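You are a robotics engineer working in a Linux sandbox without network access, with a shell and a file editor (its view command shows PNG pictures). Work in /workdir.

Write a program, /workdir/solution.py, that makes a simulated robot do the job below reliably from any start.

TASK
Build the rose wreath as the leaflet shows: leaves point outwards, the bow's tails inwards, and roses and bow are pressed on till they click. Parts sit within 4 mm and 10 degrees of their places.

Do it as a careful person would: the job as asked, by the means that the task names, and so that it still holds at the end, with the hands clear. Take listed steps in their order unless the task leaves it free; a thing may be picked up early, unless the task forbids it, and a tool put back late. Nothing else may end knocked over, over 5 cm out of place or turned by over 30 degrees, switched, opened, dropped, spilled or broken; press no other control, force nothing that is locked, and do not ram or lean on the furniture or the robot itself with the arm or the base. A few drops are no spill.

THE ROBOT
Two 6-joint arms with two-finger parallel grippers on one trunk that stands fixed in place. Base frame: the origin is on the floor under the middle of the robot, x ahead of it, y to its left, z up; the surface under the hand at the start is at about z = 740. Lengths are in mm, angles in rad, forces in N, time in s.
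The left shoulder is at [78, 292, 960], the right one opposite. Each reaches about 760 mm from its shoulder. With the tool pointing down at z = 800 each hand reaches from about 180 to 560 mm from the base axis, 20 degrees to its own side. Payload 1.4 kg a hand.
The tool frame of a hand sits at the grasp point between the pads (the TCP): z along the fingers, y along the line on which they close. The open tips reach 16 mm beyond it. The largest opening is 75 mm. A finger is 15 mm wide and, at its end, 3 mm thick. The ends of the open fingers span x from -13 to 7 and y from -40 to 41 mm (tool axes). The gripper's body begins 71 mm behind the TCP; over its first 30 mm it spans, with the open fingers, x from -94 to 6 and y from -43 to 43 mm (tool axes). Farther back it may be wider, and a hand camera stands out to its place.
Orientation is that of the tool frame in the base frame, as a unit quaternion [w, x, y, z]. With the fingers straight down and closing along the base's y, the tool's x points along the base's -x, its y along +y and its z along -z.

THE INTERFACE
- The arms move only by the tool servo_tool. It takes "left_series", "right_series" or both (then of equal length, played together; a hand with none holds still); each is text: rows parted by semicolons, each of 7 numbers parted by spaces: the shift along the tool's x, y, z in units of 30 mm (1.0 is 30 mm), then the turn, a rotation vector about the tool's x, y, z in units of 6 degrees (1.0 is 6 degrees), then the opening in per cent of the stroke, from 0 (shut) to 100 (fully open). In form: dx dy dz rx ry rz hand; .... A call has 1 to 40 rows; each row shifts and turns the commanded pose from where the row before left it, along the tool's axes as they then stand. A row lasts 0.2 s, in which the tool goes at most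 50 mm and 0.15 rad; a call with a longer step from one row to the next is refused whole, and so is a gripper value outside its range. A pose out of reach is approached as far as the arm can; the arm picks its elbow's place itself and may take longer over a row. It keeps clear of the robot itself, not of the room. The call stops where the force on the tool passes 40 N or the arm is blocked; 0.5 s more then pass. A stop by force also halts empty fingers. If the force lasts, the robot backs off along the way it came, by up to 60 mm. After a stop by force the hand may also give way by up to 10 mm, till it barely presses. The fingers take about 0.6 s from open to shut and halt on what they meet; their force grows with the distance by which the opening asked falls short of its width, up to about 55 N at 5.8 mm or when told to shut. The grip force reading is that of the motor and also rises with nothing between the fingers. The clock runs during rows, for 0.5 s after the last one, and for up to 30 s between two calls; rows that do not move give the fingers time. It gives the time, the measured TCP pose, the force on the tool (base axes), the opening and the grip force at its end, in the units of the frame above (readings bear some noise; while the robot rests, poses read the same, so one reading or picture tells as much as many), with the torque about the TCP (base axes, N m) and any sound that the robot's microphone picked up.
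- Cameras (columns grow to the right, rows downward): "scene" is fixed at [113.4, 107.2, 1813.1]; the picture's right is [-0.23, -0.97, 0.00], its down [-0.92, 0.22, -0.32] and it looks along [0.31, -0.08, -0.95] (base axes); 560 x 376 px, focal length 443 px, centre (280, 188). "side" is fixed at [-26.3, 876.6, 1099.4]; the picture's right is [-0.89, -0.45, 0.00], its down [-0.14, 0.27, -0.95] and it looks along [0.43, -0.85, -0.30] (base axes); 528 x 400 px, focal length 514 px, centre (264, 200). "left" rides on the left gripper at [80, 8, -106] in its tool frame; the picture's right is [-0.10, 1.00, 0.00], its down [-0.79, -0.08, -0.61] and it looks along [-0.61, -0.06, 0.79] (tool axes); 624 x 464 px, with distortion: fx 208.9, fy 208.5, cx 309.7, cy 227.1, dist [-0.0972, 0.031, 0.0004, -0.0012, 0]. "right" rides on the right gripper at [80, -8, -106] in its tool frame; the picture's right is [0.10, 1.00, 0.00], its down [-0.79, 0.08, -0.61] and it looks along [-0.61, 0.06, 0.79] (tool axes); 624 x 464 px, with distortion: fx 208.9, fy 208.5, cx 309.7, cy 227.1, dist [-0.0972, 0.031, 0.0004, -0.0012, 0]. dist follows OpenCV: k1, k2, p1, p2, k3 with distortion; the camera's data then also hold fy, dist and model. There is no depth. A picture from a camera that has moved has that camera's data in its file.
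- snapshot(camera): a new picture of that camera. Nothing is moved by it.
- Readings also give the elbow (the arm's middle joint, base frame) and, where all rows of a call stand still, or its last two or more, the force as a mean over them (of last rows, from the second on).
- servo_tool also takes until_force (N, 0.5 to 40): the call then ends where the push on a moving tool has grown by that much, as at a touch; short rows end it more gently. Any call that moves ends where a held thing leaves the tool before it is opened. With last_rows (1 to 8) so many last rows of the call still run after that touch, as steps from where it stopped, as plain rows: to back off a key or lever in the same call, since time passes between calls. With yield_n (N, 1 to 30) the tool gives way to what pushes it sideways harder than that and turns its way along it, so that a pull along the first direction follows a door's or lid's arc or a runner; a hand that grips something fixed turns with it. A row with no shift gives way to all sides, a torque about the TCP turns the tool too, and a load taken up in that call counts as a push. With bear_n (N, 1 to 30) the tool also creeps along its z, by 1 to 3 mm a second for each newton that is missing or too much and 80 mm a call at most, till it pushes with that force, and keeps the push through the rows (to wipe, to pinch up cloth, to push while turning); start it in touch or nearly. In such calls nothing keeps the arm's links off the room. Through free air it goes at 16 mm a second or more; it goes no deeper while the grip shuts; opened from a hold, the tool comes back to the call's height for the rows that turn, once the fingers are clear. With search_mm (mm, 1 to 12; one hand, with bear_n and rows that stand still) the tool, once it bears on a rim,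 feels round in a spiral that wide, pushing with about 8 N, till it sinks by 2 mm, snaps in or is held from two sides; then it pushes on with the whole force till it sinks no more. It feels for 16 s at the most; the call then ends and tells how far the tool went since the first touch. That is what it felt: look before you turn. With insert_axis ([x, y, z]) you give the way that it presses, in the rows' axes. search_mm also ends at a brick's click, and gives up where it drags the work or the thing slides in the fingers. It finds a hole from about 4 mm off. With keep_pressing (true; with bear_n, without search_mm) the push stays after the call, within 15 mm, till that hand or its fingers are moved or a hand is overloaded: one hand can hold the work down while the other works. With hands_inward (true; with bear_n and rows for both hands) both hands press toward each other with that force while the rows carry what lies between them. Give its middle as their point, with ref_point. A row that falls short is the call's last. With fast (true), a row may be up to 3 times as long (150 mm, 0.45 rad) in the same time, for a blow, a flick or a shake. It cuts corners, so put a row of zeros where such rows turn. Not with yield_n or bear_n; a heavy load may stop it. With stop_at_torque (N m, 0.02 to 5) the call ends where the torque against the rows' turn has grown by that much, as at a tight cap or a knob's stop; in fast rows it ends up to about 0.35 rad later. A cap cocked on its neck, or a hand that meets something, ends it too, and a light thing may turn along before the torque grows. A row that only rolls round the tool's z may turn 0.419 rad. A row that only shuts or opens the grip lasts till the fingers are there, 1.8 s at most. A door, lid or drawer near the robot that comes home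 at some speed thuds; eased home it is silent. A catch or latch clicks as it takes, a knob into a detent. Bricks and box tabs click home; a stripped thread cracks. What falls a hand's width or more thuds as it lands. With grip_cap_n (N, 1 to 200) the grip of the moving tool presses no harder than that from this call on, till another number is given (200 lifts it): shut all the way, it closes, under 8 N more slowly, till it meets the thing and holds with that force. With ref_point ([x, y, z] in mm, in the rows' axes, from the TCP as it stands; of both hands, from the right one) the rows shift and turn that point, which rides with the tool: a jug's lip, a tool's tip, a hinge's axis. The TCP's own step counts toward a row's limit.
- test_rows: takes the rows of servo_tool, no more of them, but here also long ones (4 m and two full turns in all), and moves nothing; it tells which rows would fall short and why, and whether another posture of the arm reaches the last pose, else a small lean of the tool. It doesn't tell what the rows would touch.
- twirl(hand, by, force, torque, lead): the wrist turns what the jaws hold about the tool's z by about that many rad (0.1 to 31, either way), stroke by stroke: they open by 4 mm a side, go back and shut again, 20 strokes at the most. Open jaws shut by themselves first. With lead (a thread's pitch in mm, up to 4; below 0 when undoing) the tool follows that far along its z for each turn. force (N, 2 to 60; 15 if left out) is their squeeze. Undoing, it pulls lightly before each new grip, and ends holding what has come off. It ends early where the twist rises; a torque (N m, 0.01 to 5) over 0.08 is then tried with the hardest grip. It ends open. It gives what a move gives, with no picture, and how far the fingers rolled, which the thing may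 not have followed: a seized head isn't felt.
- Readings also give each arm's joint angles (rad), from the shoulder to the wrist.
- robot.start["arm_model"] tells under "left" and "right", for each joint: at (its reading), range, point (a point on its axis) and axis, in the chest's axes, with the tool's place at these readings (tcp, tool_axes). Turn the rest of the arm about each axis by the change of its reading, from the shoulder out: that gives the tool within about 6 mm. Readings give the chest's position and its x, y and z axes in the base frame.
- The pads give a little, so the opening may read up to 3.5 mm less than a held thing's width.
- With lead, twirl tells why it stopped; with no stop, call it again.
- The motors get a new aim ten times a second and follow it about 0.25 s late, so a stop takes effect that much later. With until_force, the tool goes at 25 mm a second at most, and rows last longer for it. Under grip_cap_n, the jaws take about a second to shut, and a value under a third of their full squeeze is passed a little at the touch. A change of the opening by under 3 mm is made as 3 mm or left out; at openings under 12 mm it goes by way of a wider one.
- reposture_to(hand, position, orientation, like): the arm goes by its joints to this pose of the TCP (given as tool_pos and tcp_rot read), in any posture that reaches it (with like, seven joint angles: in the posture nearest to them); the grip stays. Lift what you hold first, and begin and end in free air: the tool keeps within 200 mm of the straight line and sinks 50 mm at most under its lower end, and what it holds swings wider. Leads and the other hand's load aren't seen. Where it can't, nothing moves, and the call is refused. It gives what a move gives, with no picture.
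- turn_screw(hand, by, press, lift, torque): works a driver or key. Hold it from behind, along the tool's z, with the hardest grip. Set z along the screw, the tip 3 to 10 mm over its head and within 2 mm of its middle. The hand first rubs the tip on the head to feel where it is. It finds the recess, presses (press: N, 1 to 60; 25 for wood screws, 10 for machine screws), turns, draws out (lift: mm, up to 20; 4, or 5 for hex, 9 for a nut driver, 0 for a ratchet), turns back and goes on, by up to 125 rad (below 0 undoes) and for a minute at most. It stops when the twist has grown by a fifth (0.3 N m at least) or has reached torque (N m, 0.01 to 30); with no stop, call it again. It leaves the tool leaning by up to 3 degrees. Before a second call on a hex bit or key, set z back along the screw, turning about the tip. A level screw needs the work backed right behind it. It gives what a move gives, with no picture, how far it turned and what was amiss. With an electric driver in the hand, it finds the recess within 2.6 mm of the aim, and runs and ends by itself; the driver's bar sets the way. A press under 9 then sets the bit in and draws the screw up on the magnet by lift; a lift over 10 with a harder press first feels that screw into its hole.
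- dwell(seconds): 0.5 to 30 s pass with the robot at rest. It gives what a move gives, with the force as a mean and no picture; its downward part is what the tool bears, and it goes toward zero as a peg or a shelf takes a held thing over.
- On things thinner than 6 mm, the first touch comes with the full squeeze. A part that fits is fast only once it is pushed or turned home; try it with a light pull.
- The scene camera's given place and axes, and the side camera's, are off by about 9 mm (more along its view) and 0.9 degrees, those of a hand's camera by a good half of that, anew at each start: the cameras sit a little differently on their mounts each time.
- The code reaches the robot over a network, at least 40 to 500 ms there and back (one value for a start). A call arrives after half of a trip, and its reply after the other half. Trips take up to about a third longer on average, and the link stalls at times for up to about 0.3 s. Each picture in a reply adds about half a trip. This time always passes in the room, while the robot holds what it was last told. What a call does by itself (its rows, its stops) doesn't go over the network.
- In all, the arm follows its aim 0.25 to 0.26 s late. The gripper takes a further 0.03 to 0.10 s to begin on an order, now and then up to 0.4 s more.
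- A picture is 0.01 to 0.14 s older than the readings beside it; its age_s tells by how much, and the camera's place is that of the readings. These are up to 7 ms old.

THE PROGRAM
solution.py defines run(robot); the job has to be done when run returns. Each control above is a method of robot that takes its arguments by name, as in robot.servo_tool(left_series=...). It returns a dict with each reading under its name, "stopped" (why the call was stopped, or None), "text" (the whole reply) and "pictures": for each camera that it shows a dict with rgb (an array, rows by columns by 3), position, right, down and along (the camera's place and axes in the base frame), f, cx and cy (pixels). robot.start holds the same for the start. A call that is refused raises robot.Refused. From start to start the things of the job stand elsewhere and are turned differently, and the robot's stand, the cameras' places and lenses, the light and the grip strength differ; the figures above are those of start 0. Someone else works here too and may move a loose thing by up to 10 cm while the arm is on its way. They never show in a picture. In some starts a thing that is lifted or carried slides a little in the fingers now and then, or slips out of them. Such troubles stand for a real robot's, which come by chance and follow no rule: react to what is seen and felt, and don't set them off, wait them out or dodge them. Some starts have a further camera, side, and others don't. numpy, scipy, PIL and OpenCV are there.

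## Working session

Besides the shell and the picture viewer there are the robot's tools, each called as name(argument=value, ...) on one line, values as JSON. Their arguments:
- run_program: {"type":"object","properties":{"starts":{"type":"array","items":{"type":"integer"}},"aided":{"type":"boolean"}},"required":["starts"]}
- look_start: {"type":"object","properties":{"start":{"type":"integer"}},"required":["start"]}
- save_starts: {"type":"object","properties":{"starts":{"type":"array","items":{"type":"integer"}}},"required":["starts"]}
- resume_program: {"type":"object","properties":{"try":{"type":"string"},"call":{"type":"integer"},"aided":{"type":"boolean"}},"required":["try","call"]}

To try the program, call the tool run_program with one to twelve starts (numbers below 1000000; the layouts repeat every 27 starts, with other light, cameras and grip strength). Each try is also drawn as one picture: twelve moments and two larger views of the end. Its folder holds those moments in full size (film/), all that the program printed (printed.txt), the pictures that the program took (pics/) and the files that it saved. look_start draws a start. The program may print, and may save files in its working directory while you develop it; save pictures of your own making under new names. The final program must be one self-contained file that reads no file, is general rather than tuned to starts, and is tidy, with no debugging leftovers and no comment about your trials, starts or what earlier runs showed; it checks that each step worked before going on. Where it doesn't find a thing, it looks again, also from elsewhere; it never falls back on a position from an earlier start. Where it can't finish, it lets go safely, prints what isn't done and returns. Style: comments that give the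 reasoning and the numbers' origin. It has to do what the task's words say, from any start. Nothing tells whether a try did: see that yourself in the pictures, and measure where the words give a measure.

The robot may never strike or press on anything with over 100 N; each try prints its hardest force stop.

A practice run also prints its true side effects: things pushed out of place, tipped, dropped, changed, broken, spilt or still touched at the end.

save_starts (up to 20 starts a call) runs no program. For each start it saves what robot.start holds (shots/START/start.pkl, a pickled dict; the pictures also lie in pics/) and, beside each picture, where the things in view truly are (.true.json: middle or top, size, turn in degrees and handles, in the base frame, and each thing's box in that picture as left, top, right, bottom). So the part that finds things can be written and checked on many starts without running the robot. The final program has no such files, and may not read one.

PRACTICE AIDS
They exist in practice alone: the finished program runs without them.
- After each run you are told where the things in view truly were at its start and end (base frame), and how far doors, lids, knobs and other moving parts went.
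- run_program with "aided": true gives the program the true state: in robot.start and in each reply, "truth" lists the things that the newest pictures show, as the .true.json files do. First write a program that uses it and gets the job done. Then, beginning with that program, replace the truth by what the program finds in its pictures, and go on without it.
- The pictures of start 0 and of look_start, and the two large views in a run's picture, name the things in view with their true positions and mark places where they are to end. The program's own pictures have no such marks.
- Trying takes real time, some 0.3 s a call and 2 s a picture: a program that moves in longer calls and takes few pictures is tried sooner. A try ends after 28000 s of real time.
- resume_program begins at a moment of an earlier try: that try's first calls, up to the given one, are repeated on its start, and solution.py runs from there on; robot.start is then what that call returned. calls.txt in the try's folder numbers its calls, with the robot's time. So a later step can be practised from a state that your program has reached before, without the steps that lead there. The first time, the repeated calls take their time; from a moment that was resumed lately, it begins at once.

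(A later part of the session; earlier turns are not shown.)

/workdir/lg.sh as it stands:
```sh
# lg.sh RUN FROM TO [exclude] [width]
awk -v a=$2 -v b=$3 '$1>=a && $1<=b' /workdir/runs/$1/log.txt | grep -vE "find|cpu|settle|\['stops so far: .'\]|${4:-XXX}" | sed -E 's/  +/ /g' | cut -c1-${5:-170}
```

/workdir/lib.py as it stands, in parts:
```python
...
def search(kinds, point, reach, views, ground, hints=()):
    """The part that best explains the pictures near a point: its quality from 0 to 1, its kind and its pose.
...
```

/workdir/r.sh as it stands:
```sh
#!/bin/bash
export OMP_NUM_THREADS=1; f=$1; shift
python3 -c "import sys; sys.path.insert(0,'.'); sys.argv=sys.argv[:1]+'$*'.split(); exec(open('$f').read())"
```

View /workdir/tmp/a.png

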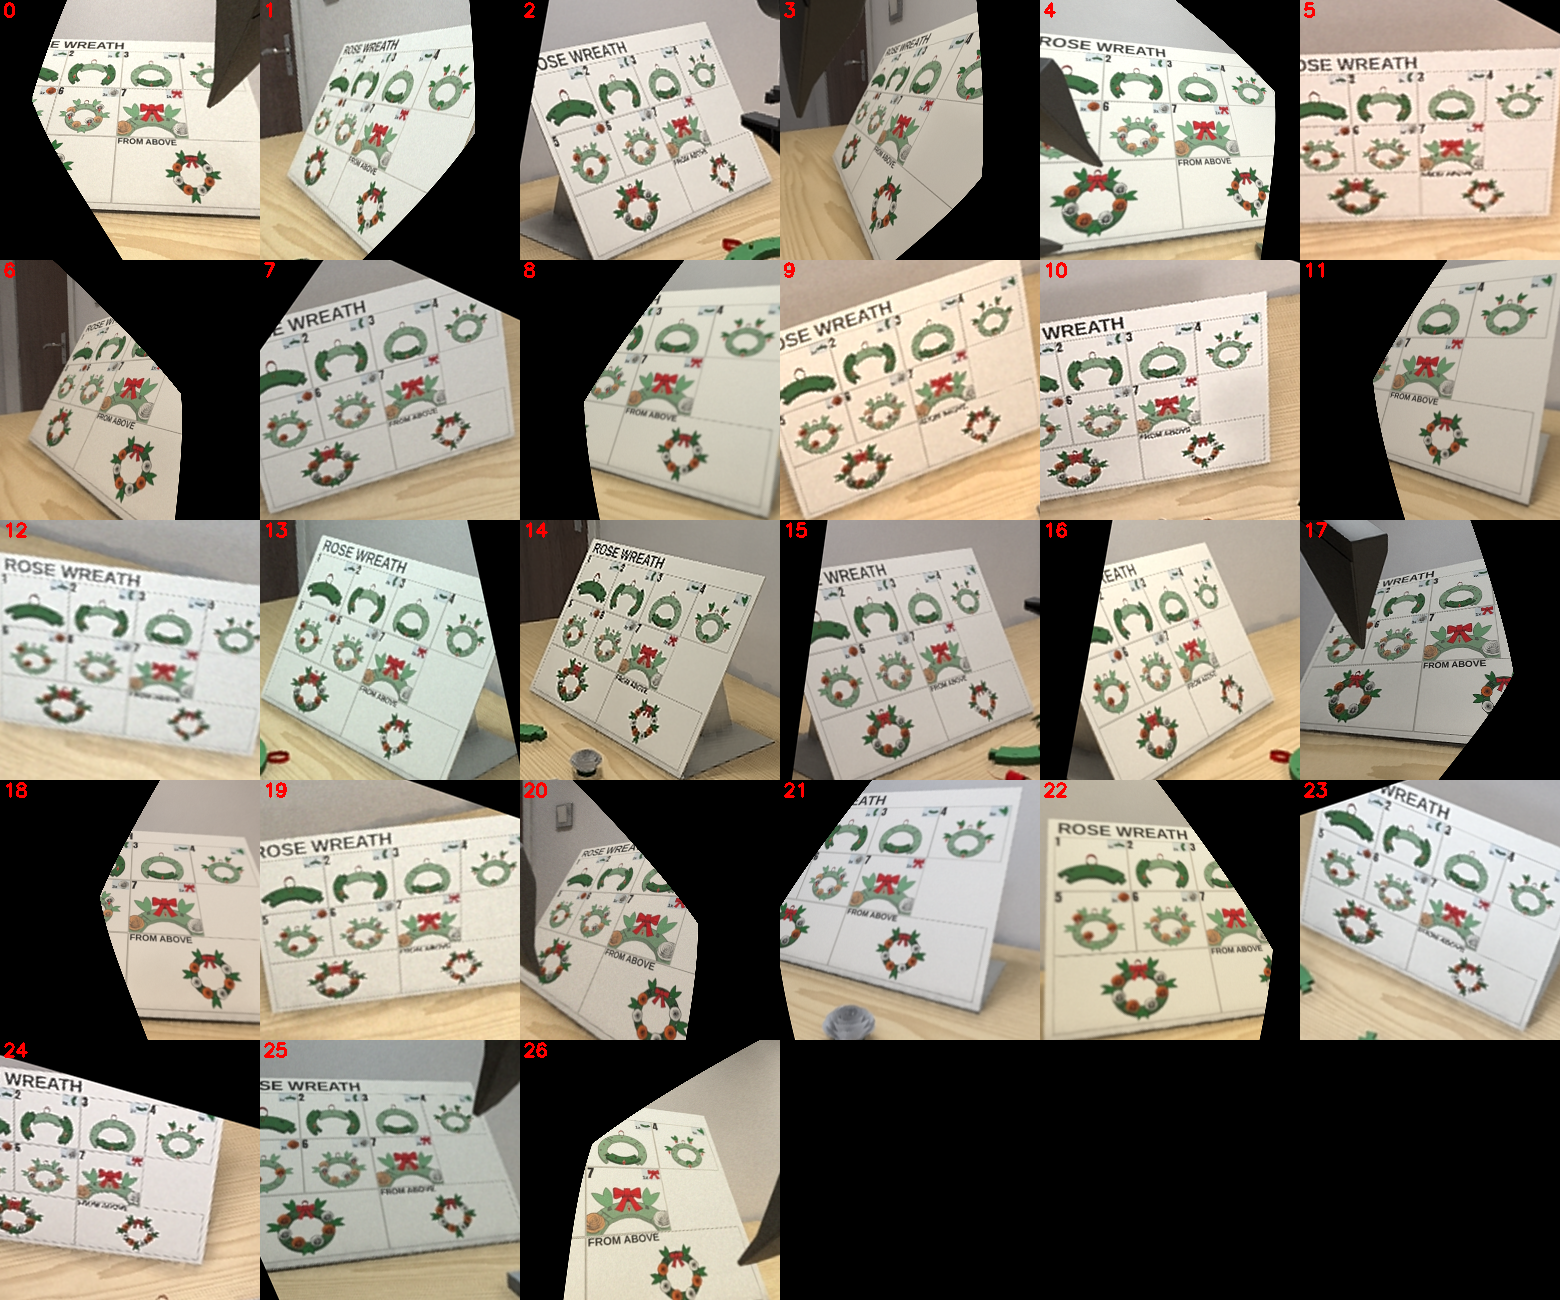

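```bash
cd /workdir && for r in 69 71 50 34; do echo == $r; grep -v cpu runs/058_start$r/log.txt | grep -B7 -A3 -E "SETBACK (the plain|no free|the leaf was not|no grasp)" | cut -c1-210; done
```

```text
== 69
 291     holds plain 1 [-3.4  0.  -0.3] [-0.3 -0.1  2.3]
 291     measure [-0.2 -3.4 -0.3  0.1 -0.3  2.3] [609. 521.] [696. 559.] ring 0.86 [ 0. -0. -0.] [ 0. -0. -0.]
 291     holds plain 1 [-3.4  0.1 -0.3] [-0.3 -0.1  2.3]
 297     measure [-1.7 -2.6  0.3 -0.3 -0.   2.3] [589. 467. 468.] [650. 499. 524.] ring 0.84 [-1.3  0.9  0.3] [-1.2  0.6  0.4]
 297     holds plain 1 [-3.4  0.2  0. ] [-0.1  0.3  2.2]
 297     measure [-0.3 -3.4  0.  -0.3 -0.1  2.2] [588. 462. 462.] [647. 494. 518.] ring 0.83 [-0.  0. -0.] [-0.  0. -0.]
 297     holds plain 1 [-3.4  0.2  0. ] [-0.1  0.3  2.2]
 297 SETBACK the plain arc does not sit in its place
 297 FETCH plain [352.2 159.5 751.3] tilt 0
 301     measure [ 1.4 -4.2  0.2 -0.5 -0.2  2.1] [606. 466.] [673. 522.] ring 0.84 [ 1.7 -1.   0.4] [ 1.6 -1.2  0. ]
 301     holds plain 1 [-3.4  0.3 -0.1] [-0.2  0.6  2.3]
--
 505 FETCH leaf [ 229.9 -160.5  741.1] tilt 34
 510   push 3.6 instead of inf right [ 206.1 -190.3  744.2] [24.6 -4.6  0. ] [-0.3  0.3 -0.9]
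 516     before [-0.5  0.1 -0.4] [125.] [155.] 0.74
 518     stroke [-1.1 -1.5  1.2  0.4 -1.1 -2.4] [ 0.5 -0.2  2.7]
 520     stroke [ -3.4  -4.4   3.3 -10.9  -2.1  -9.5] [-4.3 -1.1  0.2]
 522     stroke [ -2.2  -3.4   4.5 -20.5  -1.1  -8.8] [-2.4 -0.6  0.7]
 525 FETCH leaf [ 232.2 -165.7  740.9] tilt 34
 532 SETBACK no grasp for the leaf
 532 FETCH white [ 302.3 -222.   769.1] tilt 2
 542   plan 4.2 left grip 0 cost 0.0 lean 30 room 0.24 at [ 302.6 -221.2  769.2]
 545     before [-0.9 -0.8  0.7] [154.] [201.] 0.77
== 71
 540     measure [-0.   0.  -0.1  0.1  0.2 -0. ] [ 53. 128.] [104. 194.] ring 0.81 [ 0.8 -1.5  1. ] [ 1.1 -0.9  1.1] [ 0.4 -1.1  0.7] [ 0.7 -0.9  0.8]
 540       off anchor [-0.9  0.5  0.5  0.6  1.   0. ] 0.9 False
 540    leaf [-0.2, -0.2, -2] [ 0.2  0.2 -9.6]
 541   !! ["right hand out of reach, approached as far as the arm can: row 1 (row 1: the arm can't take that pose from this posture; short by 0.0 mm and 0.07 rad)"]
 544     measure [-0.5 -3.4  1.2  2.   2.3 -1.6] [101. 152.] [178. 207.] ring 0.82 [ 0.5 -2.8  0.7] [ 2.1 -0.7  0.5] [-1.5 -0.7  0.4] [0.5 1.2 0.3]
 544     holds leaf 0 [ 0.3 -0.2  0.5] [ 0.6  3.  -0.3]
 544 FETCH leaf [593.7  77.3 741.9] tilt 32
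 546 SETBACK no free way for the left arm
 546 FETCH leaf [593.7  77.3 741.9] tilt 32
 554   plan 1.5 right grip 0 cost 0.6 lean 47 room 0.18 at [596.   78.7 740.8]
 559     before [-0.7 -0.8 -0.1] [147.] [169.] 0.80
== 50
 537   plan 6.3 right grip 0 cost 0.2 lean 20 room 0.06 at [ 611.3 -296.2  741.5]
 540     before [ 0.1 -0.6  0.9] [191.] [206.] 0.83
 549       settle [ 1. -2. 12. -9. -2.  4.] [ 5. 15. -7.  5. -5. -3.] [-7.5 -1.4  0.2]
 550       settle [ 1.  1.  2. -1. -3.  5.] [  5. -14.   4.  -2.  -6.  -2.] [ 6.2  0.8 -1.9]
 551       settle [ 1. -1.  5. -2. -4.  3.] [ 4. 14. 15. -5. -8. -4.] [-3.2 -1.2  0.5]
 552       settle [ 1.  2.  2. -5. -2.  4.] [  3. -15.  18.  -8.  -5.  -3.] [-0.3 -0.5 -1.1]
 554     width 4.0 37.2 [ 1.8 -0.1 -1.1] [-0.2 -0.  -1.6]
 556 SETBACK the leaf was not gripped well
 556 FETCH leaf [ 611.4 -296.9  742.5] tilt 33
 567   push 2.4 instead of 13.0 right [ 626.8 -330.8  742.5] [11.2 64.   0. ] [ 0.3  0.  -0.9]
 576     before [ 0.2  0.1 -0.8] [231.] [269.] 0.79
--
 655    leaf over [1.5 2.1] [ 2.3  1.3 -3.4]
 658     measure [ 0.1  0.   0.   0.3 -0.5 -0. ] [ 56. 149.] [ 87. 171.] ring 0.89 [1.8 3.7 0.5] [0.9 3.8 0.5] [1.7 2.7 0.4] [0.9 2.7 0.4]
 658       off anchor [ 0.2  0.1  0.1  0.5 -0.7 -0. ] 0.3 False
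 658    leaf [-0.2, -0.2, -2] [  1.1   0.4 -10. ]
 662     measure [ 0.7 -0.1  0.9  1.7 -1.3  0. ] [119. 172.] [183. 194.] ring 0.88 [0.8 0.4 0.2] [1.1 0.3 0.2] [0.9 0.6 0.2] [1.1 0.6 0.1]
 662     holds leaf 1 [ 0.6 -0.1  0.7] [-0.2  2.1 -0.2]
 662 FETCH leaf [ 480.6 -204.5  758.5] tilt 3
 667 SETBACK no grasp for the leaf
 667 FETCH bow [ 448.2 -148.7  770.8] tilt 0
 671   plan 5.0 left grip 1 cost 0.0 lean 37 room 0.25 at [ 448.8 -146.9  767.6]
 677     before [-2.4 -1.3  1.4] [181.] [214.] 0.84
== 34
 635   plan 9.3 right grip 0 cost 2.2 lean 42 room 0.12 at [ 642.5 -109.9  742.5]
 638     before [ 0.1  0.6 -0.5] [67.] [186.] 0.03
 646       settle [ 0. -0. -8.  1.  0. -5.] [ -3.  19. -13.  11.  -7.  -3.] [-5.6 -2.2  0.9]
 647       settle [  0.   2. -10.   4.   2.  -5.] [ -3.  20. -21.  12.  -6.  -4.] [-1.5 -0.1  0.1]
 648       settle [ 0. -0. -6.  2.  2. -5.] [ -3.  19. -26.  13.  -5.  -4.] [-6.2 -2.5  0.4]
 649       settle [ 0. -2. 15.  1.  1. -5.] [ -3.  16. -10.   9.  -6.  -5.] [-7.5 -3.   0.6]
 650     width 54.5 37.2 [-4.8  3.3 -1.6] [ 4.8 -0.   1.6]
 651 SETBACK the leaf was not gripped well
 651 FETCH leaf [ 642.6 -109.4  742. ] tilt 33
 656   push 3.0 instead of 10.9 right [ 649.9 -148.8  745.9] [14.2 63.4  0. ] [ 0.6  0.2 -0.8]
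 663     before [-0.   0.7  0. ] [97.] [204.] 0.40
```

```bash
cd /workdir && grep -v cpu runs/058_start75/log.txt | grep -E "FETCH|plan|push|BRING|SETB|peg|press|!!|witness" | sed -n '/orange/,$p' | cut -c1-170 | awk '{print}' | sed -n '1,75p'
```

```text
 946 FETCH orange [ 606.3 -316.   758.4] tilt 178
 953   plan 21.2 right grip 1 cost 1.1 lean 52 room 0.50 at [ 607.5 -316.9  756.5]
 965   BRING 19.4 seat None [ 517.6 -107.7  781. ] lean 44 room 0.37
 972 FETCH orange [516.4 -84.3 775.4] tilt 82
 977   plan 2.9 left grip 0 cost 0.2 lean 44 room 0.24 at [517.7 -79.7 775.8]
 992   BRING 2.1 seat (1, 0) [392.6 174.8 781.1] lean 45 room 0.48
 997    witness 2.4 0.0 330.0 [ 0.5 -0.8  0.2] own [-0.  -0.1  1. ]
1009    peg down [0. 0.] [-1.1  2.6  3. ] [-2.   1.6  3.4]
1010       press 8 [0.1 0.1 5.1] [  0.   1.  -1.   2. -11.   1.] None
1011       press 14 [0.9 1.  9.3] [  1.   2.  -1.  -3. -16.   2.] None
1012       press 20 [ 0.3  1.5 14.5] [  1.   6.  -3.  -2. -19.   5.] None
1013   !! ['heard: snap']
1013       press 26 [ 2.6 -0.1 18.7] [  1.   3.   2.  -8. -23.   1.] snap
1018 FETCH orange [ 344.8 -307.9  758.5] tilt 179
1024   plan 20.5 left grip 0 cost 0.2 lean 52 room 0.14 at [ 344.1 -310.2  756.9]
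1043   BRING 20.0 seat None [565.8  37.8 768. ] lean 46 room 0.18
1050 FETCH orange [569.3  35.3 763.9] tilt 82
1055   plan 2.2 right grip 0 cost 0.2 lean 36 room 0.08 at [574.2  31.7 762.7]
1075   BRING 5.5 seat None [510.5 -85.1 784.2] lean 43 room 0.65
1083 FETCH orange [521.2 -87.7 776.6] tilt 18
1087   plan 0.1 right grip 0 cost 0.0 lean 15 room 0.24 at [517.1 -86.7 768.5]
1100   BRING 0.0 seat (2, 0) [292.5 125.9 778.4] lean 13 room 0.31
1104    witness 2.1 0.0 290.0 [0.2 1.  0.2] own [-0.4 -0.4  0.8]
1126    peg down [0. 0.] [-0.7 -1.   6.2] [-1.4 -2.4  1.6]
1151    peg down [0. 0.] [-1.2 -1.7  2.7] [-1.2 -1.6  3.4]
1152       press 8 [1.9 4.5 8.1] [ 1.  0.  5. -5.  3.  0.] None
1153       press 14 [ 1.5  3.9 13.6] [  1.   2.  10. -10.   2.   1.] None
1154       press 20 [-0.3  1.1 16.6] [  1.   4.  12. -11.   1.   1.] None
1155   !! ['heard: snap']
1155       press 26 [-2.2 -0.8 22.6] [  2.   8.  13. -11.  -0.   3.] snap
1160 FETCH orange [ 445.9 -129.8  769.1] tilt 1
1165   plan 0.1 right grip 0 cost 0.0 lean 14 room 0.36 at [ 446.1 -128.6  768.5]
1176   BRING 0.0 seat (3, 0) [345.5  26.6 777.6] lean 13 room 0.40
1180    witness 2.0 0.0 255.0 [0.6 0.8 0.2] own [-0.4  0.4  0.8]
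1207    peg down [0. 0.] [ 1.3 -1.   6.7] [-2.2 -1.4  2.1]
1225    peg down [0. 0.] [ 2.3 -0.9  6.3] [-4.3 -3.9  2.6]
1250    peg down [-0.6  0.5] [-0.  -1.6  6.4] [-1.9 -1.6  2. ]
1268    peg down [ 0.1 -1.1] [ 2.5 -3.3  8.2] [-1.9 -1.3  3.7]
1293    peg down [0.8 1.1] [ 3.2 -1.2  7. ] [-3.3 -2.7  3.2]
1318    peg down [-1.6 -0.3] [ 0.6 -1.7  6.5] [-3.1 -2.6  2.6]
1333    peg down [ 1.5 -1. ] [ 4.6 -3.4  6.8] [-3.2 -2.5  3.6]
1353    peg down [-0.5  1.9] [2.3 1.5 8.1] [-2.8 -2.6  5.1]
1378    peg down [-1.  -1.9] [ 3.4 -2.3  7.3] [-3.9 -4.   3.7]
1399    peg down [2.1 0.8] [4.3 0.3 7.5] [-3.6 -3.   3.7]
1399 SETBACK the orange rose does not click on
1399   BRING 0.0 seat (3, 0) [348.5  24.5 777.6] lean 12 room 0.34
1404    witness 1.7 0.0 290.0 [-0.2  0.9  0.3] own [ 0.5 -0.2  0.8]
1424    peg down [0. 0.] [ 0.  -1.5  2.3] [-1.9 -1.2  3.7]
1425       press 8 [0.9 1.8 7.3] [-1.  1.  2. -2.  1.  1.] None
1426       press 14 [-0.6  1.4 11.7] [-0.  3.  8. -7.  2. -3.] None
1427   !! ['heard: snap']
1427       press 20 [-1.2  1.  17.5] [ -1.   7.   9. -10.  -2.  -3.] snap
1449 FETCH white [657.   41.8 756.1] tilt 1
1453   plan 1.3 left grip 0 cost 0.1 lean 46 room 0.18 at [656.8  43.6 755.7]
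1473   BRING 0.6 seat (3, 0) [405.2  31.5 779.8] lean 46 room 0.70
1478    witness 1.8 0.0 255.0 [ 0.3 -0.9  0.2] own [-0.8 -0.2  0.5]
1498    peg down [0. 0.] [-1.3  1.2  1.7] [-1.1  1.4  2.7]
1499       press 8 [-0.4  0.1  7.3] [ 2. -1.  5. -5. -4. -0.] None
1500       press 14 [-0.7  0.8 13. ] [  4.  -1.  10. -13.  -6.  -1.] None
1501   !! ['heard: snap']
1501       press 20 [-2.6  2.5 19.1] [  1.   2.  12. -15. -10.  -4.] snap
1506 FETCH white [ 294.2 -151.5  756.3] tilt 6
1511   plan 0.1 left grip 0 cost 0.0 lean 14 room 0.22 at [ 294.9 -151.   755.2]
1527   BRING 0.0 seat (2, 0) [297.9  63.4 776.8] lean 12 room 0.76
1530    witness 2.2 0.0 330.0 [ 0.6 -0.8  0.3] own [-0.1  0.5  0.8]
1553    peg down [0. 0.] [-0.6  1.8  2.7] [-0.7  0.1  1.8]
1554       press 8 [ 0.2 -0.9  3. ] [-0.  2.  1. -1.  2. -0.] None
1555       press 14 [-0.2 -0.2  8.8] [ 0.  4.  1. -3.  2.  0.] None
1556       press 20 [-0.2 -1.1 14.6] [ 1.  5.  4. -7.  2.  0.] None
1557   !! ['heard: snap']
1557       press 26 [-1.2  0.6 20.1] [-0.  7.  3. -6. -0. -0.] snap
1562 FETCH white [504.9 274.7 758.2] tilt 0
1568   plan 0.1 left grip 0 cost 0.0 lean 15 room 0.43 at [503.6 272.4 755.2]
1577   BRING 0.1 seat (1, 0) [331.3 171.8 778.2] lean 13 room 0.68
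1580    witness 2.1 0.0 330.0 [ 0.4 -0.9  0.3] own [0.1 0.6 0.8]
```

```bash
cd /workdir && export OMP_NUM_THREADS=1 && ./lg.sh 058_start75 1176 1235 "settle" 200 | head -40; ./lg.sh 058_start75 1399 1425 "settle" 200;  python3 seen.py 058_start75 70 1180-1207,1404-1424 4
```

```text
1176 held 0 [ 0.3 -0.8 0.5 -3.1 1.7 -0.1] [152.] [185.]
1176 BRING 0.0 seat (3, 0) [345.5 26.6 777.6] lean 13 room 0.40
1180 witness 2.0 0.0 255.0 [0.6 0.8 0.2] own [-0.4 0.4 0.8]
1182 measure [ 0. -0.1 -0. -0.3 0.3 -0. ] [ 53. 116.] [117. 156.] ring 0.82 [-0.2 0.1 0.2] [-0.3 -0.6 0.3] [ 0.2 -0.2 0.1] [ 0.1 -0.7 0.1]
1182 off anchor [ 0. -0.1 -0. -0.3 0.3 -0. ] 0.2 False
1195 measure [ 0.1 -0. 0. -0.5 -0.5 -0. ] [55. 84.] [103. 136.] ring 0.81 [-0.7 -0.6 -0.8] [-0.4 -0.7 -0.8] [-0.6 -0.5 -0.7] [-0.5 -0.5 -0.7]
1195 off anchor [ 0.1 -0. 0. -0.5 -0.5 -0. ] 0.4 False
1205 over 0.4 3.7
1206 sink 3.0 lead 30 [-2. -1.3 1.3]
1207 sink 3.5 lead 40 [-2.2 -1.4 2.1]
1207 peg down [0. 0.] [ 1.3 -1. 6.7] [-2.2 -1.4 2.1]
1213 measure [-0. 0. -0. -0. -0. -0.] [52. 87.] [ 96. 138.] ring 0.81 [-0. 1. 0.9] [-0. 1.2 0.8] [-0.2 1. 0.8] [-0.2 1.1 0.8]
1213 off anchor [ 0.1 0. -0. -0.5 -0.5 -0. ] 0.3 False
1223 over 1.7 5.0
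1224 sink 4.4 lead 30 [-4.2 -3.4 1.5]
1225 sink 5.3 lead 40 [-4.3 -3.9 2.6]
1225 peg down [0. 0.] [ 2.3 -0.9 6.3] [-4.3 -3.9 2.6]
1399 sink 2.4 lead 40 [-3.6 -3. 3.7]
1399 peg down [2.1 0.8] [4.3 0.3 7.5] [-3.6 -3. 3.7]
1399 SETBACK the orange rose does not click on
1399 BRING 0.0 seat (3, 0) [348.5 24.5 777.6] lean 12 room 0.34
1404 witness 1.7 0.0 290.0 [-0.2 0.9 0.3] own [ 0.5 -0.2 0.8]
1406 measure [ 0.3 -0.1 0.1 -0.4 -0.7 -0.1] [ 35. 132.] [ 41. 186.] ring 0.83 [-1. 0. -0.6] [-1. 0.9 -0.7] [-1.2 0.5 -0.4] [-1. 0.8 -0.3]
1406 off anchor [ 0.4 -0.2 0.2 -0.2 0.3 -0.1] 0.4 False
1415 measure [ 0. -0. 0. 0.2 0.2 0. ] [ 27. 122.] [ 55. 182.] ring 0.87 [-0.2 -0.7 -0.2] [-0.3 -0.7 -0.2] [-0.3 -0.8 -0.2] [-0.4 -0.7 -0.2]
1415 off anchor [ 0. -0. 0. 0.2 0.2 0. ] 0.1 False
1421 over 0.1 3.5
1422 sink 0.9 lead 31 [-0.8 -0.9 1.7]
1423 sink 2.8 lead 40 [-1.6 -2.1 2.6]
1424 sink 7.7 lead 50 [-1.9 -1.2 3.7]
1424 peg down [0. 0.] [ 0. -1.5 2.3] [-1.9 -1.2 3.7]
1425 press 8 [0.9 1.8 7.3] [-1. 1. 2. -2. 1. 1.] None
```

View /workdir/tmp/seen.png

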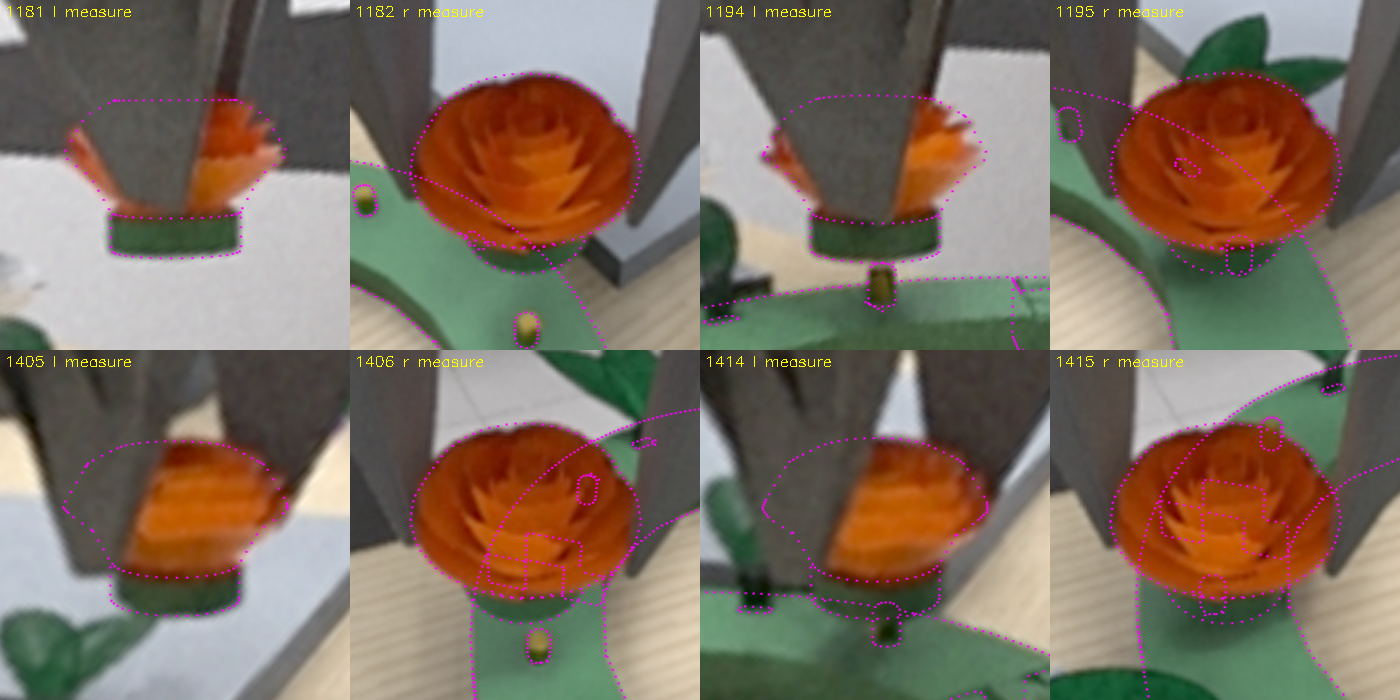

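```bash
cd /workdir && ./lg.sh 058_start75 1183 1320 "measure|anchor" 140 | head -70; cat > tmp/t.py <<'EOF'
import glob,re,numpy as np,collections
# per attempt statistics of 'over' and outcome
R=collections.defaultdict(list)
for f in sorted(glob.glob('runs/05[678]_*/log.txt')):
    if re.search('057_start4[34]',f): continue
    over=None;n=0
    for l in open(f):
        if 'BRING' in l: n=0
        m=re.search(r'\d+ +over (\S+) (\S+)',l)
        if m: over=float(m[1]),float(m[2])
        m=re.search(r'peg down \[.*?\] \[(.*?)\]',l)
        if m: v=[float(x) for x in m[1].split()]; R['peg'].append((n,*over,*v)); n+=1
P=np.array(R['peg']); ok=P[:,5]<6
print(len(P),'first',ok[P[:,0]==0].mean(),[ (k,(P[:,0]==k).sum(),ok[P[:,0]==k].sum()) for k in range(10)])
for lo,hi in((0,.46),(.46,.8),(.8,1.3),(1.3,9)):
    s=(P[:,1]>=lo)&(P[:,1]<hi); print(lo,hi,s.sum(),ok[s].mean())
EOF
./r.sh tmp/t.py
```

```text
1205 over 0.4 3.7
1206 sink 3.0 lead 30 [-2. -1.3 1.3]
1207 sink 3.5 lead 40 [-2.2 -1.4 2.1]
1207 peg down [0. 0.] [ 1.3 -1. 6.7] [-2.2 -1.4 2.1]
1223 over 1.7 5.0
1224 sink 4.4 lead 30 [-4.2 -3.4 1.5]
1225 sink 5.3 lead 40 [-4.3 -3.9 2.6]
1225 peg down [0. 0.] [ 2.3 -0.9 6.3] [-4.3 -3.9 2.6]
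1248 over 1.5 2.0
1249 sink 1.6 lead 30 [-2.6 -2.5 1.3]
1250 sink 2.2 lead 40 [-1.9 -1.6 2. ]
1250 peg down [-0.6 0.5] [-0. -1.6 6.4] [-1.9 -1.6 2. ]
1266 over 1.4 3.8
1267 sink 1.8 lead 30 [-2. -1.7 1.9]
1268 sink 2.1 lead 40 [-1.9 -1.3 3.7]
1268 peg down [ 0.1 -1.1] [ 2.5 -3.3 8.2] [-1.9 -1.3 3.7]
1291 over 1.4 3.4
1292 sink 2.3 lead 30 [-2.7 -2.5 1.2]
1293 sink 2.9 lead 40 [-3.3 -2.7 3.2]
1293 peg down [0.8 1.1] [ 3.2 -1.2 7. ] [-3.3 -2.7 3.2]
1316 over 1.0 4.2
1317 sink 3.5 lead 30 [-2.9 -2.1 1.1]
1318 sink 4.3 lead 40 [-3.1 -2.6 2.6]
1318 peg down [-1.6 -0.3] [ 0.6 -1.7 6.5] [-3.1 -2.6 2.6]
292 first 0.782608695652174 [(0, np.int64(207), np.int64(162)), (1, np.int64(43), np.int64(28)), (2, np.int64(16), np.int64(8)), (3, np.int64(8), np.int64(4)), (4, np.int64(5), np.int64(1)), (5, np.int64(5), np.int64(3)), (6, np.int64(2), np.int64(0)), (7, np.int64(2), np.int64(0)), (8, np.int64(2), np.int64(0)), (9, np.int64(2), np.int64(0))]
0 0.46 241 0.7593360995850622
0.46 0.8 14 0.6428571428571429
0.8 1.3 17 0.5294117647058824
1.3 9 20 0.25
```

```bash
cd /workdir && cat src/a_base.py src/d_shapes.py src/e_calib.py
```

```text
import contextlib
import copy
import functools
import itertools
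import re

import cv2
import numpy as np
from scipy.linalg import block_diag
from scipy.spatial.distance import cdist
from scipy.spatial.transform import Rotation

def say(*a): pass  #DEV
def mark(*a, **k): pass  #DEV
def note(*a): pass  #DEV
def checkpoint(*a): pass  #DEV
# Lengths are in mm and angles in rad; a pose is a 4x4 matrix.
DEG = np.pi / 180
UP = np.array([0.0, 0.0, 1.0])
TABLE, BOARD_TOP = 740.0, 754.0
TOOL_DOWN = np.diag([-1.0, 1.0, -1.0])  # fingers straight down, closing along the base's y


# ---------------------------------------------------------------- geometry

def rot(vector):
    return cv2.Rodrigues(np.asarray(vector, float))[0]


def rotvec(R):
    return Rotation.from_matrix(R).as_rotvec()


def rot_x(angle):
    return rot([angle, 0, 0])


def rot_y(angle):
    return rot([0, angle, 0])


def rot_z(angle):
    return rot([0, 0, angle])


def pose(R=None, p=(0, 0, 0)):
    T = np.eye(4)
    if R is not None:
        T[:3, :3] = R
    T[:3, 3] = p
    return T


def inv(T):
    return pose(T[:3, :3].T, -T[:3, :3].T @ T[:3, 3])


def apply(T, points):
    return np.asarray(points, float) @ T[:3, :3].T + T[:3, 3]


def shifted(T, offset):
    return pose(T[:3, :3], T[:3, 3] + offset)


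def unit(v):
    return v / np.maximum(np.linalg.norm(v, axis=-1, keepdims=True), 1e-9)


def wrap(angle):
    return (angle + np.pi) % (2 * np.pi) - np.pi


def gap(A, B):
    """Distance and angle between two poses."""
    return np.linalg.norm(A[:3, 3] - B[:3, 3]), np.linalg.norm(rotvec(A[:3, :3].T @ B[:3, :3]))


def nudge(T, move, pivot):
    """Turn a pose about a pivot by move[3:], then shift it by move[:3]."""
    R = rot(move[3:])
    return pose(R, pivot - R @ pivot + move[:3]) @ T


def twist(A, B, pivot):
    """The move that nudges A into B."""
    D = B @ inv(A)
    return np.r_[apply(D, pivot) - pivot, rotvec(D[:3, :3])]


def screws(axes, points, pivot):
    """The moves at a pivot that unit turns about some axes make, as columns."""
    return np.vstack([np.cross(axes, pivot - points).T, np.transpose(axes)])


def freedoms(T, pivot):
    """The moves at a pivot that unit shifts along, and unit turns about, a frame's own axes make."""
    return np.hstack([np.vstack([T[:3, :3], np.zeros((3, 3))]), screws(T[:3, :3].T, T[:3, 3], pivot)])


def small(move):
    return pose(rot(move[3:]), move[:3])


def heading_of(T):
    return np.arctan2(T[1, 0], T[0, 0])


def tilt_of(T):
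    return np.arccos(np.clip(T[..., 2, 2], -1, 1))


def between(A, B, share):
    turn = rot(rotvec(B[:3, :3] @ A[:3, :3].T) * share)
    return pose(turn @ A[:3, :3], A[:3, 3] + share * (B[:3, 3] - A[:3, 3]))


def line(A, B, step):
    """Poses from A (left out) to B, at most a step and 0.12 rad apart."""
    distance, angle = gap(A, B)
    count = int(max(distance / step, angle / 0.12)) + 1
    return np.array([between(A, B, (i + 1) / count) for i in range(count)])


class Kinematics:
    """One arm: a yaw joint, three parallel pitch joints, a sideways wrist joint and a roll."""

    JOINTS = [0, 1, 3, 4, 5, 6]  # the third of the seven readings is always zero
    SQUARE = np.array([0, 0, 1, 1, 1, 0]) * np.pi / 2  # arm straight ahead, tool straight down

    def __init__(self, model, chest):
        self.at = np.array(model["at"])[self.JOINTS]
        self.points = np.array(model["point"])[self.JOINTS] + chest
        self.axes = unit(np.array(model["axis"])[self.JOINTS])
        self.tool = pose(Rotation.from_matrix(np.array(model["tool_axes"]).T).as_matrix(), np.array(model["tcp"]) + chest)
        self.low, self.high = np.array(model["range"])[self.JOINTS].T
        # Restate the arm in its square posture, in which the inverse has a closed form.
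        tool, self.points, axes = self.chain(self.SQUARE)
        self.at, self.axes, self.tool = self.SQUARE, np.round(axes), pose(TOOL_DOWN, tool[:3, 3])
        self.signs = self.axes.sum(1)
        self.foot = self.points[0, :2]
        wrist = np.array([self.points[5, 0], self.foot[1], self.points[4, 2]])
        self.wrist_in_tool = apply(inv(self.tool), wrist)
        plane = np.c_[self.points[1:4, 0] - self.foot[0], self.points[1:4, 2]]
        self.shoulder = plane[0]
        self.links = np.array([plane[1] - plane[0], plane[2] - plane[1], [wrist[0] - self.foot[0], wrist[2]] - plane[2]])

    def chain(self, q):
        """The tool's pose, and a point on and the direction of each joint's axis."""
        T, points, axes = np.eye(4), [], []
        for point, axis, angle in zip(self.points, self.axes, q - self.at):
            points.append(apply(T, point))
            axes.append(T[:3, :3] @ axis)
            R = rot(axis * angle)
            T = T @ pose(R, point - R @ point)
        return T @ self.tool, np.array(points), np.array(axes)

    def forward(self, q):
        return self.chain(q)[0]

    def jacobian(self, q):
        T, points, axes = self.chain(q)
        return screws(axes, points, T[:3, 3])

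    def inverse(self, T):
        """Joint angles for one pose or a stack of them; where it is too short, the arm is stretched out."""
        R, p = T[..., :3, :3], T[..., :3, 3]
        wrist = p + R @ self.wrist_in_tool
        dx, dy = wrist[..., 0] - self.foot[0], wrist[..., 1] - self.foot[1]
        azimuth = np.arctan2(dy, dx)
        c, s = np.cos(azimuth)[..., None], np.sin(azimuth)[..., None]
        M = R @ TOOL_DOWN
        row_x, row_y, row_z = c * M[..., 0, :] + s * M[..., 1, :], c * M[..., 1, :] - s * M[..., 0, :], M[..., 2, :]
        lean = -np.arcsin(np.clip(row_y[..., 2], -1, 1))
        pitch = np.arctan2(row_x[..., 2], row_z[..., 2])
        roll = np.arctan2(row_y[..., 0], row_y[..., 1])
        lengths = np.linalg.norm(self.links, axis=1)
        rests = np.arctan2(self.links[:, 0], self.links[:, 1])
        out = np.hypot(dx, dy) - lengths[2] * np.sin(rests[2] + pitch) - self.shoulder[0]
        up = wrist[..., 2] - lengths[2] * np.cos(rests[2] + pitch) - self.shoulder[1]
        bend = np.arccos(np.clip((out ** 2 + up ** 2 - lengths[0] ** 2 - lengths[1] ** 2) / (2 * lengths[0] * lengths[1]), -1, 1))
        upper = np.arctan2(out, up) - np.arctan2(lengths[1] * np.sin(bend), lengths[0] + lengths[1] * np.cos(bend))
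        first, second = upper - rests[0], bend - rests[1] + rests[0]
        return np.stack([azimuth, first, second, pitch - first - second, lean, roll], -1) * self.signs + self.at

    def margin(self, q):
        """How far the joints are from their stops, and the elbow from 0.3 rad short of stretched out; at -0.1 either is used up."""
        stretched = self.at[2] - np.arctan2(*self.links[1]) + np.arctan2(*self.links[0])
        stops = np.minimum(q - self.low, self.high - q).min(-1)
        return np.minimum(np.minimum(stops, 4 * stops - 0.18), (q[..., 2] - stretched - 0.3) / 2)

    def reaches(self, q):
        return self.margin(q).min() > -0.11
# ---------------------------------------------------------------- the things

def prism(material, *layers):
    """A closed mesh over convex polygons with equally many corners."""
    n, points, faces = len(layers[0]), np.vstack(layers).astype(float), []
    top = len(points) - n
    for low in range(0, top, n):
        for i in range(n):
            a, b = low + i, low + (i + 1) % n
            faces += [[a, b, b + n], [a, b + n, a + n]]
    for i in range(1, n - 1):
        faces += [[0, i + 1, i], [top, top + i, top + i + 1]]
    faces = np.array(faces)
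    outward = (np.cross(points[faces[:, 0]], points[faces[:, 1]]) * points[faces[:, 2]]).sum() > 0
    return material, points, faces if outward else faces[:, ::-1]


def at_height(points, z):
    return np.c_[np.array(points), np.full(len(points), z)]


def circle(radius, z, corners=12, middle=(0, 0)):
    angles = np.arange(corners) * 2 * np.pi / corners
    return at_height(np.c_[np.cos(angles), np.sin(angles)] * radius + middle, z)


def block(material, low, high):
    corners = [[low[0], low[1]], [high[0], low[1]], [high[0], high[1]], [low[0], high[1]]]
    return prism(material, at_height(corners, low[2]), at_height(corners, high[2]))


def polar(radius, degrees, ahead=0.0):
    return (rot_z(degrees * DEG) @ [radius, ahead, 0])[:2]


# All sizes were measured from close pictures of the parts.  An arc's frame is at the middle of the ring, on the
# underside, with the arc across its x: the dovetail is at -45 degrees, the socket at +45.
RING_IN, RING_OUT, RING_MID, RING_TOP = 63.0, 97.2, 80.0, 13.6
PEG_TOP, SLOT_RADIUS, TAB = 21.6, 87.0, 11.3
PEGS = {"looped": [0.0], "plain": [-23.1, 23.1]}
SLOTS = {"looped": [-28.2, 28.2], "plain": [0.0]}
BOARD_HALF = np.array([130.2, 115.3])


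def arc_pieces(kind, covered=()):
    depth, pieces = 11.9, []
    rims = [[polar(np.sqrt(r * r - depth ** 2), 45, -depth)] + [polar(r, a) for a in (21.6, 8.6, -8.3, -21.2, -45)]
            for r in (RING_IN, RING_OUT)]
    for i in range(5):
        (near, far), ends = rims[0][i:i + 2], [np.arctan2(y, x) / DEG for x, y in rims[1][i:i + 2]]
        corners = [near] + [polar(RING_OUT, a) for a in np.linspace(*ends, 5)] + [far]
        pieces.append(prism("green", at_height(corners, 0), at_height(corners, RING_TOP)))

    def dovetail(chamfer, z):
        neck, head, length = 5.0 - chamfer, 8.5 - 1.5 * chamfer, 12.2 - chamfer
        return at_height([polar(RING_MID + u, -45, -v) for u, v in ((-neck, 0), (neck, 0), (head, length), (-head, length))], z)

    pieces.append(prism("green", dovetail(1, 0), dovetail(0, 1.5), dovetail(0, RING_TOP - 1.5), dovetail(1, RING_TOP)))
    for side, radius, rim in ((-1, RING_IN, rims[0]), (1, RING_OUT, rims[1])):
        jaw = [polar(radius, 45), polar(RING_MID + side * 5.65, 45), polar(RING_MID + side * 9.55, 45, -depth), rim[0]]
        pieces.append(prism("green", at_height(jaw, 0), at_height(jaw, RING_TOP)))
    for angle in set(PEGS[kind]) - set(covered):
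        layers = ((2.85, RING_TOP), (2.85, PEG_TOP - 1), (1.85, PEG_TOP))
        pieces.append(prism("brass", *(circle(r, z, 12, polar(RING_MID, angle)) for r, z in layers)))
    for angle in SLOTS[kind]:
        corners = [polar(SLOT_RADIUS + 1.75 * u, angle, 3.55 * v) for u, v in ((-1, -1), (1, -1), (1, 1), (-1, 1))]
        pieces.append(("dark", at_height(corners, RING_TOP + 0.02), [[0, 1, 2], [0, 2, 3]]))
    if kind == "looped":
        turn = np.linspace(-2.7, 2.7, 15)
        pieces.append(sheet("red", [at_height(np.c_[113 + 17 * np.cos(turn), 11.2 * np.sin(turn)], z) for z in (5, 12)]))
    return pieces


def sheet(material, grid):
    """An open mesh over a grid of points."""
    rows, columns = np.shape(grid)[:2]
    corners = [i * columns + j for i in range(rows - 1) for j in range(columns - 1)]
    faces = [face for a in corners for face in ([a, a + columns, a + columns + 1], [a, a + columns + 1, a + 1])]
    return material, np.reshape(grid, (-1, 3)), faces


def leaf_pieces():
    """The frame is where the tab meets the collar, z up the stem and x towards the blades' tips."""
    pieces = [block("black", [-1.2, -2.95, -TAB], [1.2, 2.95, 0]), block("black", [-1.5, -3.45, 0], [1.5, 3.45, 8.5])]
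    s = np.array([0, 0.08, 0.2, 0.34, 0.5, 0.66, 0.8, 0.92, 1])
    half = 9.39 * np.abs(np.sin(np.pi * s ** 0.85)) ** 0.83 + np.where(s == 0, 1.5, 0.15)
    rib = 7.49 + 27.25 * s - 16.24 * s * s + 1.59 * s * (1 - s) * (1 - 2 * s)
    blade = np.stack([np.c_[48.16 * s, k * half - 4 * s * (1 - s), rib + 0.14 * abs(k) * half] for k in (-1, 0, 1)], 1)
    blade = blade @ rot_z(0.32).T + [-1.07, 1.66, 0]
    return pieces + [sheet("green", blade * [1, side, 1]) for side in (-1, 1)]


def rose_pieces(colour):
    """The frame is at the mouth of the socket, z up through the flower."""
    profile = ((12.9, 7.6), (17.0, 15), (22.5, 19.3), (17.9, 27), (12.3, 30))
    return [prism("green", circle(13.1, 0, 20), circle(13.1, 7.6, 20)), prism(colour, *(circle(r, z, 20) for r, z in profile))]


def bow_pieces():
    """The frame is at the mouth of the socket, z up, the tails towards -x."""
    knot = [(-6.8, 8), (-9.7, 18), (-6.8, 27), (0, 28), (6.8, 27), (9.7, 18), (6.8, 8)]
    loop = [(3, 16.8), (24.9, 8.4), (29.3, 11.1), (31.3, 16.5), (29.3, 22.7), (24.9, 25.8)]
    tail = [(-5.6, 2.9, 13.7, 4.6), (-18.4, 9.3, 13.6, 5.8), (-32.2, 16.2, 9.6, 7.3), (-46, 23, 13, 8.7)]
    pieces = [prism("red", circle(12.9, 0, 20), circle(12.9, 8, 20)), prism("red", *([[x, y, z] for x, z in knot] for y in (-7, 7)))]
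    for side in (-1, 1):
        pieces.append(prism("red", *([[k * (3.4 + 0.276 * y), side * y, z] for y, z in loop] for k in (-1, 1))))
        pieces.append(sheet("red", [[[x + 0.42 * k * w, side * (y + 0.92 * k * w), z] for k in (-1, 1)] for x, y, z, w in tail]))
    return pieces


SHAPES = {"looped": Shape(arc_pieces("looped")), "plain": Shape(arc_pieces("plain")), "leaf": Shape(leaf_pieces(), 1.5),
          "orange": Shape(rose_pieces("orange")), "white": Shape(rose_pieces("white")), "bow": Shape(bow_pieces())}
BOARD = Shape([block("grey", [*-BOARD_HALF, 0], [*BOARD_HALF, BOARD_TOP - TABLE])], spacing=6)


@functools.lru_cache
def dressed(kind, roses):
    """An arc with roses, each given as its colour and angle.  They hide the pegs, and in their stead show how the ring is turned."""
    seated = [(material, points + [*polar(RING_MID, angle), RING_TOP], faces) for colour, angle in roses for material, points, faces in rose_pieces(colour)]
    return Shape(arc_pieces(kind, [angle for _, angle in roses]) + seated)


def finger_piece(side):
    """One finger of a shut gripper in the tool frame: at each z its back, front, inner face and outer rib."""
    layers = ((12.8, -3.9, 6.6, 0.0, 2.8), (4, -13.2, 6.1, 0.1, 4.4), (-20, -34.3, 8.2, 1.3, 8.1),
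              (-45, -56.2, 6.4, 2.8, 21.0), (-63.7, -94.4, 9.1, 3.1, 24.1))
    return prism("black", *(at_height(np.array([[back, inner], [front, inner], [front, outer], [back, inner + 2]]) * [1, side], z)
                            for z, back, front, inner, outer in layers))


def fingers(width):
    return [(material, points + [0, side * width / 2, 0], faces)
            for side in (-1, 1) for material, points, faces in [finger_piece(side)]]


@functools.lru_cache(maxsize=8)
def hand_shape(width):
    """What a hand hides in a picture: the fingers, the rail and the body."""
    half = max(50, width / 2 + 27)
    return Shape(fingers(width) + [block("black", [-95, -half, -85], [10, half, -57]),
                                   block("black", [-80, -35, -200], [-10, 35, -85])], spacing=50)
# ---------------------------------------------------------------- calibration

def find_board(view, low, high, turns, cell=3.0):
    """The place and turn, within bounds, at which a board best covers the grey in a picture."""
    reach = 190
    xs, ys = np.meshgrid(*(np.arange(a - reach, b + reach, cell) for a, b in zip(low, high)), indexing="ij")
    points = np.dstack([xs, ys, np.full(xs.shape, BOARD_TOP - 2)])
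    pixels, seen = view.sees(points)
    grey, wood = view.like(["grey", "wood"], pixels)
    signed = ((grey - wood) * seen).astype(np.float32)
    span = np.arange(-reach, reach, cell)
    u, v = np.meshgrid(span, span, indexing="ij")
    best = (-np.inf,)
    for turn in turns:
        out = (np.abs(np.dstack([u, v]) @ rot_z(turn)[:2, :2]) - BOARD_HALF).max(2)
        kernel = np.where(np.abs(out) < 24, -np.sign(out), 0.2 * (out < 0)).astype(np.float32)
        score = cv2.matchTemplate(signed, kernel, cv2.TM_CCORR) / np.abs(kernel).sum()
        i, j = np.unravel_index(score.argmax(), score.shape)
        best = max(best, (score[i, j], low[0] + i * cell, low[1] + j * cell, turn))
    return best[0], np.array(best[1:])


def lying(place, z=TABLE):
    return pose(rot_z(place[2]), [place[0], place[1], z])


def on_top(points):
    """A board's side is too dark to tell from its shadow: only the top's edges are trusted."""
    return points[:, 2] > 13.5


class Calibration:
    """Learns the arms' errors, and the places of the two boards, from every picture that shows a board's edges."""

    NOISE = loose(0.25, 0.0012)  # of one camera pose, beyond what the errors of Arm explain

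    # Postures that spread each joint widely: whether the camera aims between the boards or at the arm's own one,
    # its distance, and the tool's roll, outward lean and sideways lean.  All keep the hand 120 mm above the table.
    POSTURES = ((0, 340, 0, 0.25, 0), (0, 290, 1.5, 0.45, 0.2), (0, 330, 0.7, 0.1, -0.3), (0, 260, -0.6, 0.55, 0.1),
                (0, 330, -1.5, 0.2, 0.3), (1, 300, -0.8, 0.3, -0.25), (1, 250, 0.1, 0.1, 0), (1, 330, 1.3, 0.5, 0.15))

    def __init__(self, arms, boards):
        self.arms, self.boards, self.first = arms, np.array(boards), np.array(boards)
        self.sights, self.seats = [], []

    def add(self, view, board, T, H, noise=0.0):
        """Note that a picture shows a board (or, with None, something lying flat) at the pose T."""
        weight = H @ np.linalg.inv(np.eye(6) + (self.NOISE + noise) @ H)
        self.sights.append((self.arms.index(view.arm), view.q, view.slack, board, inv(view.T) @ T, weight))

    def glance(self, view):
        """A rough sight of each board, which can be had while the errors are still several degrees."""
        for board, place in enumerate(self.boards):
            score, found = find_board(view, place[:2] - 66, place[:2] + 66, place[2] + np.arange(-9, 10, 1.5) * DEG)
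            if score > 0.2:
                T = lying(found)
                H = self.information(view, T)
                M = freedoms(T, view.T[:3, 3])
                self.add(view, board, T, H, M @ loose([3, 3, 25], [0.1, 0.1, 0.02]) @ M.T)

    def information(self, view, T):
        points, moves, _, _, lengths, free = match(view, BOARD, T, 2)
        J = np.c_[moves, np.cross(points - view.T[:3, 3], moves)]
        return J.T @ (J * (0.01 * np.minimum(lengths, 6) * free)[:, None])

    def measure(self, view, reaches=(5, 3, 2)):
        for board, place in enumerate(self.boards):
            guess = Guess(BOARD, lying(place), loose(reaches[0], 0.004 * reaches[0]), [view], view.T[:3, 3], on_top)
            H = fit([guess], reaches)
            if guess.share > 0.35 and guess.met[0] > 60:
                self.add(view, board, guess.T, H)

    def measure_fingers(self, arm, views):
        """Where the camera sits on the hand, from the outline of the open fingers."""
        bare = [View(view.picture, arm.eye) for view in views]
        guess = Guess(Shape(fingers(views[0].width)), np.eye(4), loose(4, 0.008), bare, arm.eye[:3, 3], lambda points: points[:, 2] > -48)
        H = fit([guess], (12, 8, 5, 3, 2, 2))
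        if guess.share > 0.5:
            weight = H @ np.linalg.inv(np.eye(6) + loose(0.15, 0.001) @ H)
            self.seats.append((self.arms.index(arm), inv(guess.T) @ arm.eye, weight))

    def solve(self, rounds=2):
        """Robust least squares over both arms' errors and the boards' places."""
        usual = np.r_[Arm.USUAL, Arm.USUAL, self.first.ravel()]
        spread = np.r_[Arm.SPREAD, Arm.SPREAD, [20, 20, 0.05] * 2]
        for _ in range(rounds):
            x = np.r_[self.arms[0].errors, self.arms[1].errors, self.boards.ravel()]
            H, g = np.diag(spread ** -2.0), (usual - x) / spread ** 2
            self.misses = []  #DEV
            for number, q, slack, board, seen, weight in self.sights:
                camera, moves = self.arms[number].camera(q, slack)
                T = lying(self.boards[board])
                miss = twist(camera @ seen, T, camera[:3, 3])
                J = np.zeros((6, len(x)))
                J[:, 30 * number:30 * number + 30] = moves
                J[:, 60 + 3 * board:63 + 3 * board] = -freedoms(T, camera[:3, 3])[:, [0, 1, 5]]
                self.misses.append(miss @ weight @ miss)  #DEV
                weight = weight / (1 + miss @ weight @ miss / 12)
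                H, g = H + J.T @ weight @ J, g + J.T @ weight @ miss
            for number, eye, weight in self.seats:
                now, own = self.arms[number].eye, slice(30 * number + 24, 30 * number + 30)
                J = freedoms(now, now[:3, 3])
                H[own, own] += J.T @ weight @ J
                g[own] += J.T @ weight @ twist(now, eye, now[:3, 3])
            x = x + np.linalg.solve(H, g)
            self.arms[0].errors, self.arms[1].errors, self.boards = x[:30], x[30:60], x[60:].reshape(2, 3)

    def place(self, view):
        view.T = view.arm.camera(view.q, view.slack)[0]
        view.hidden[:] = 0
        view.hidden = view.behind([(hand_shape(round(view.width)), view.T @ inv(view.arm.eye))]).hidden

    def start(self, views):
        for arm in self.arms:
            self.measure_fingers(arm, [view for view in views if view.arm is arm][:4])
        self.solve()
        for view in views:
            self.place(view)
        for reaches in (None, None, (16, 12, 8, 5), (8, 5, 3, 2), (3, 2, 2)):
            self.sights = []
            for view in views:
                if reaches:
                    self.measure(view, reaches)
                else:
                    self.glance(view)
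            self.solve(6)
            for view in views:
                self.place(view)
```

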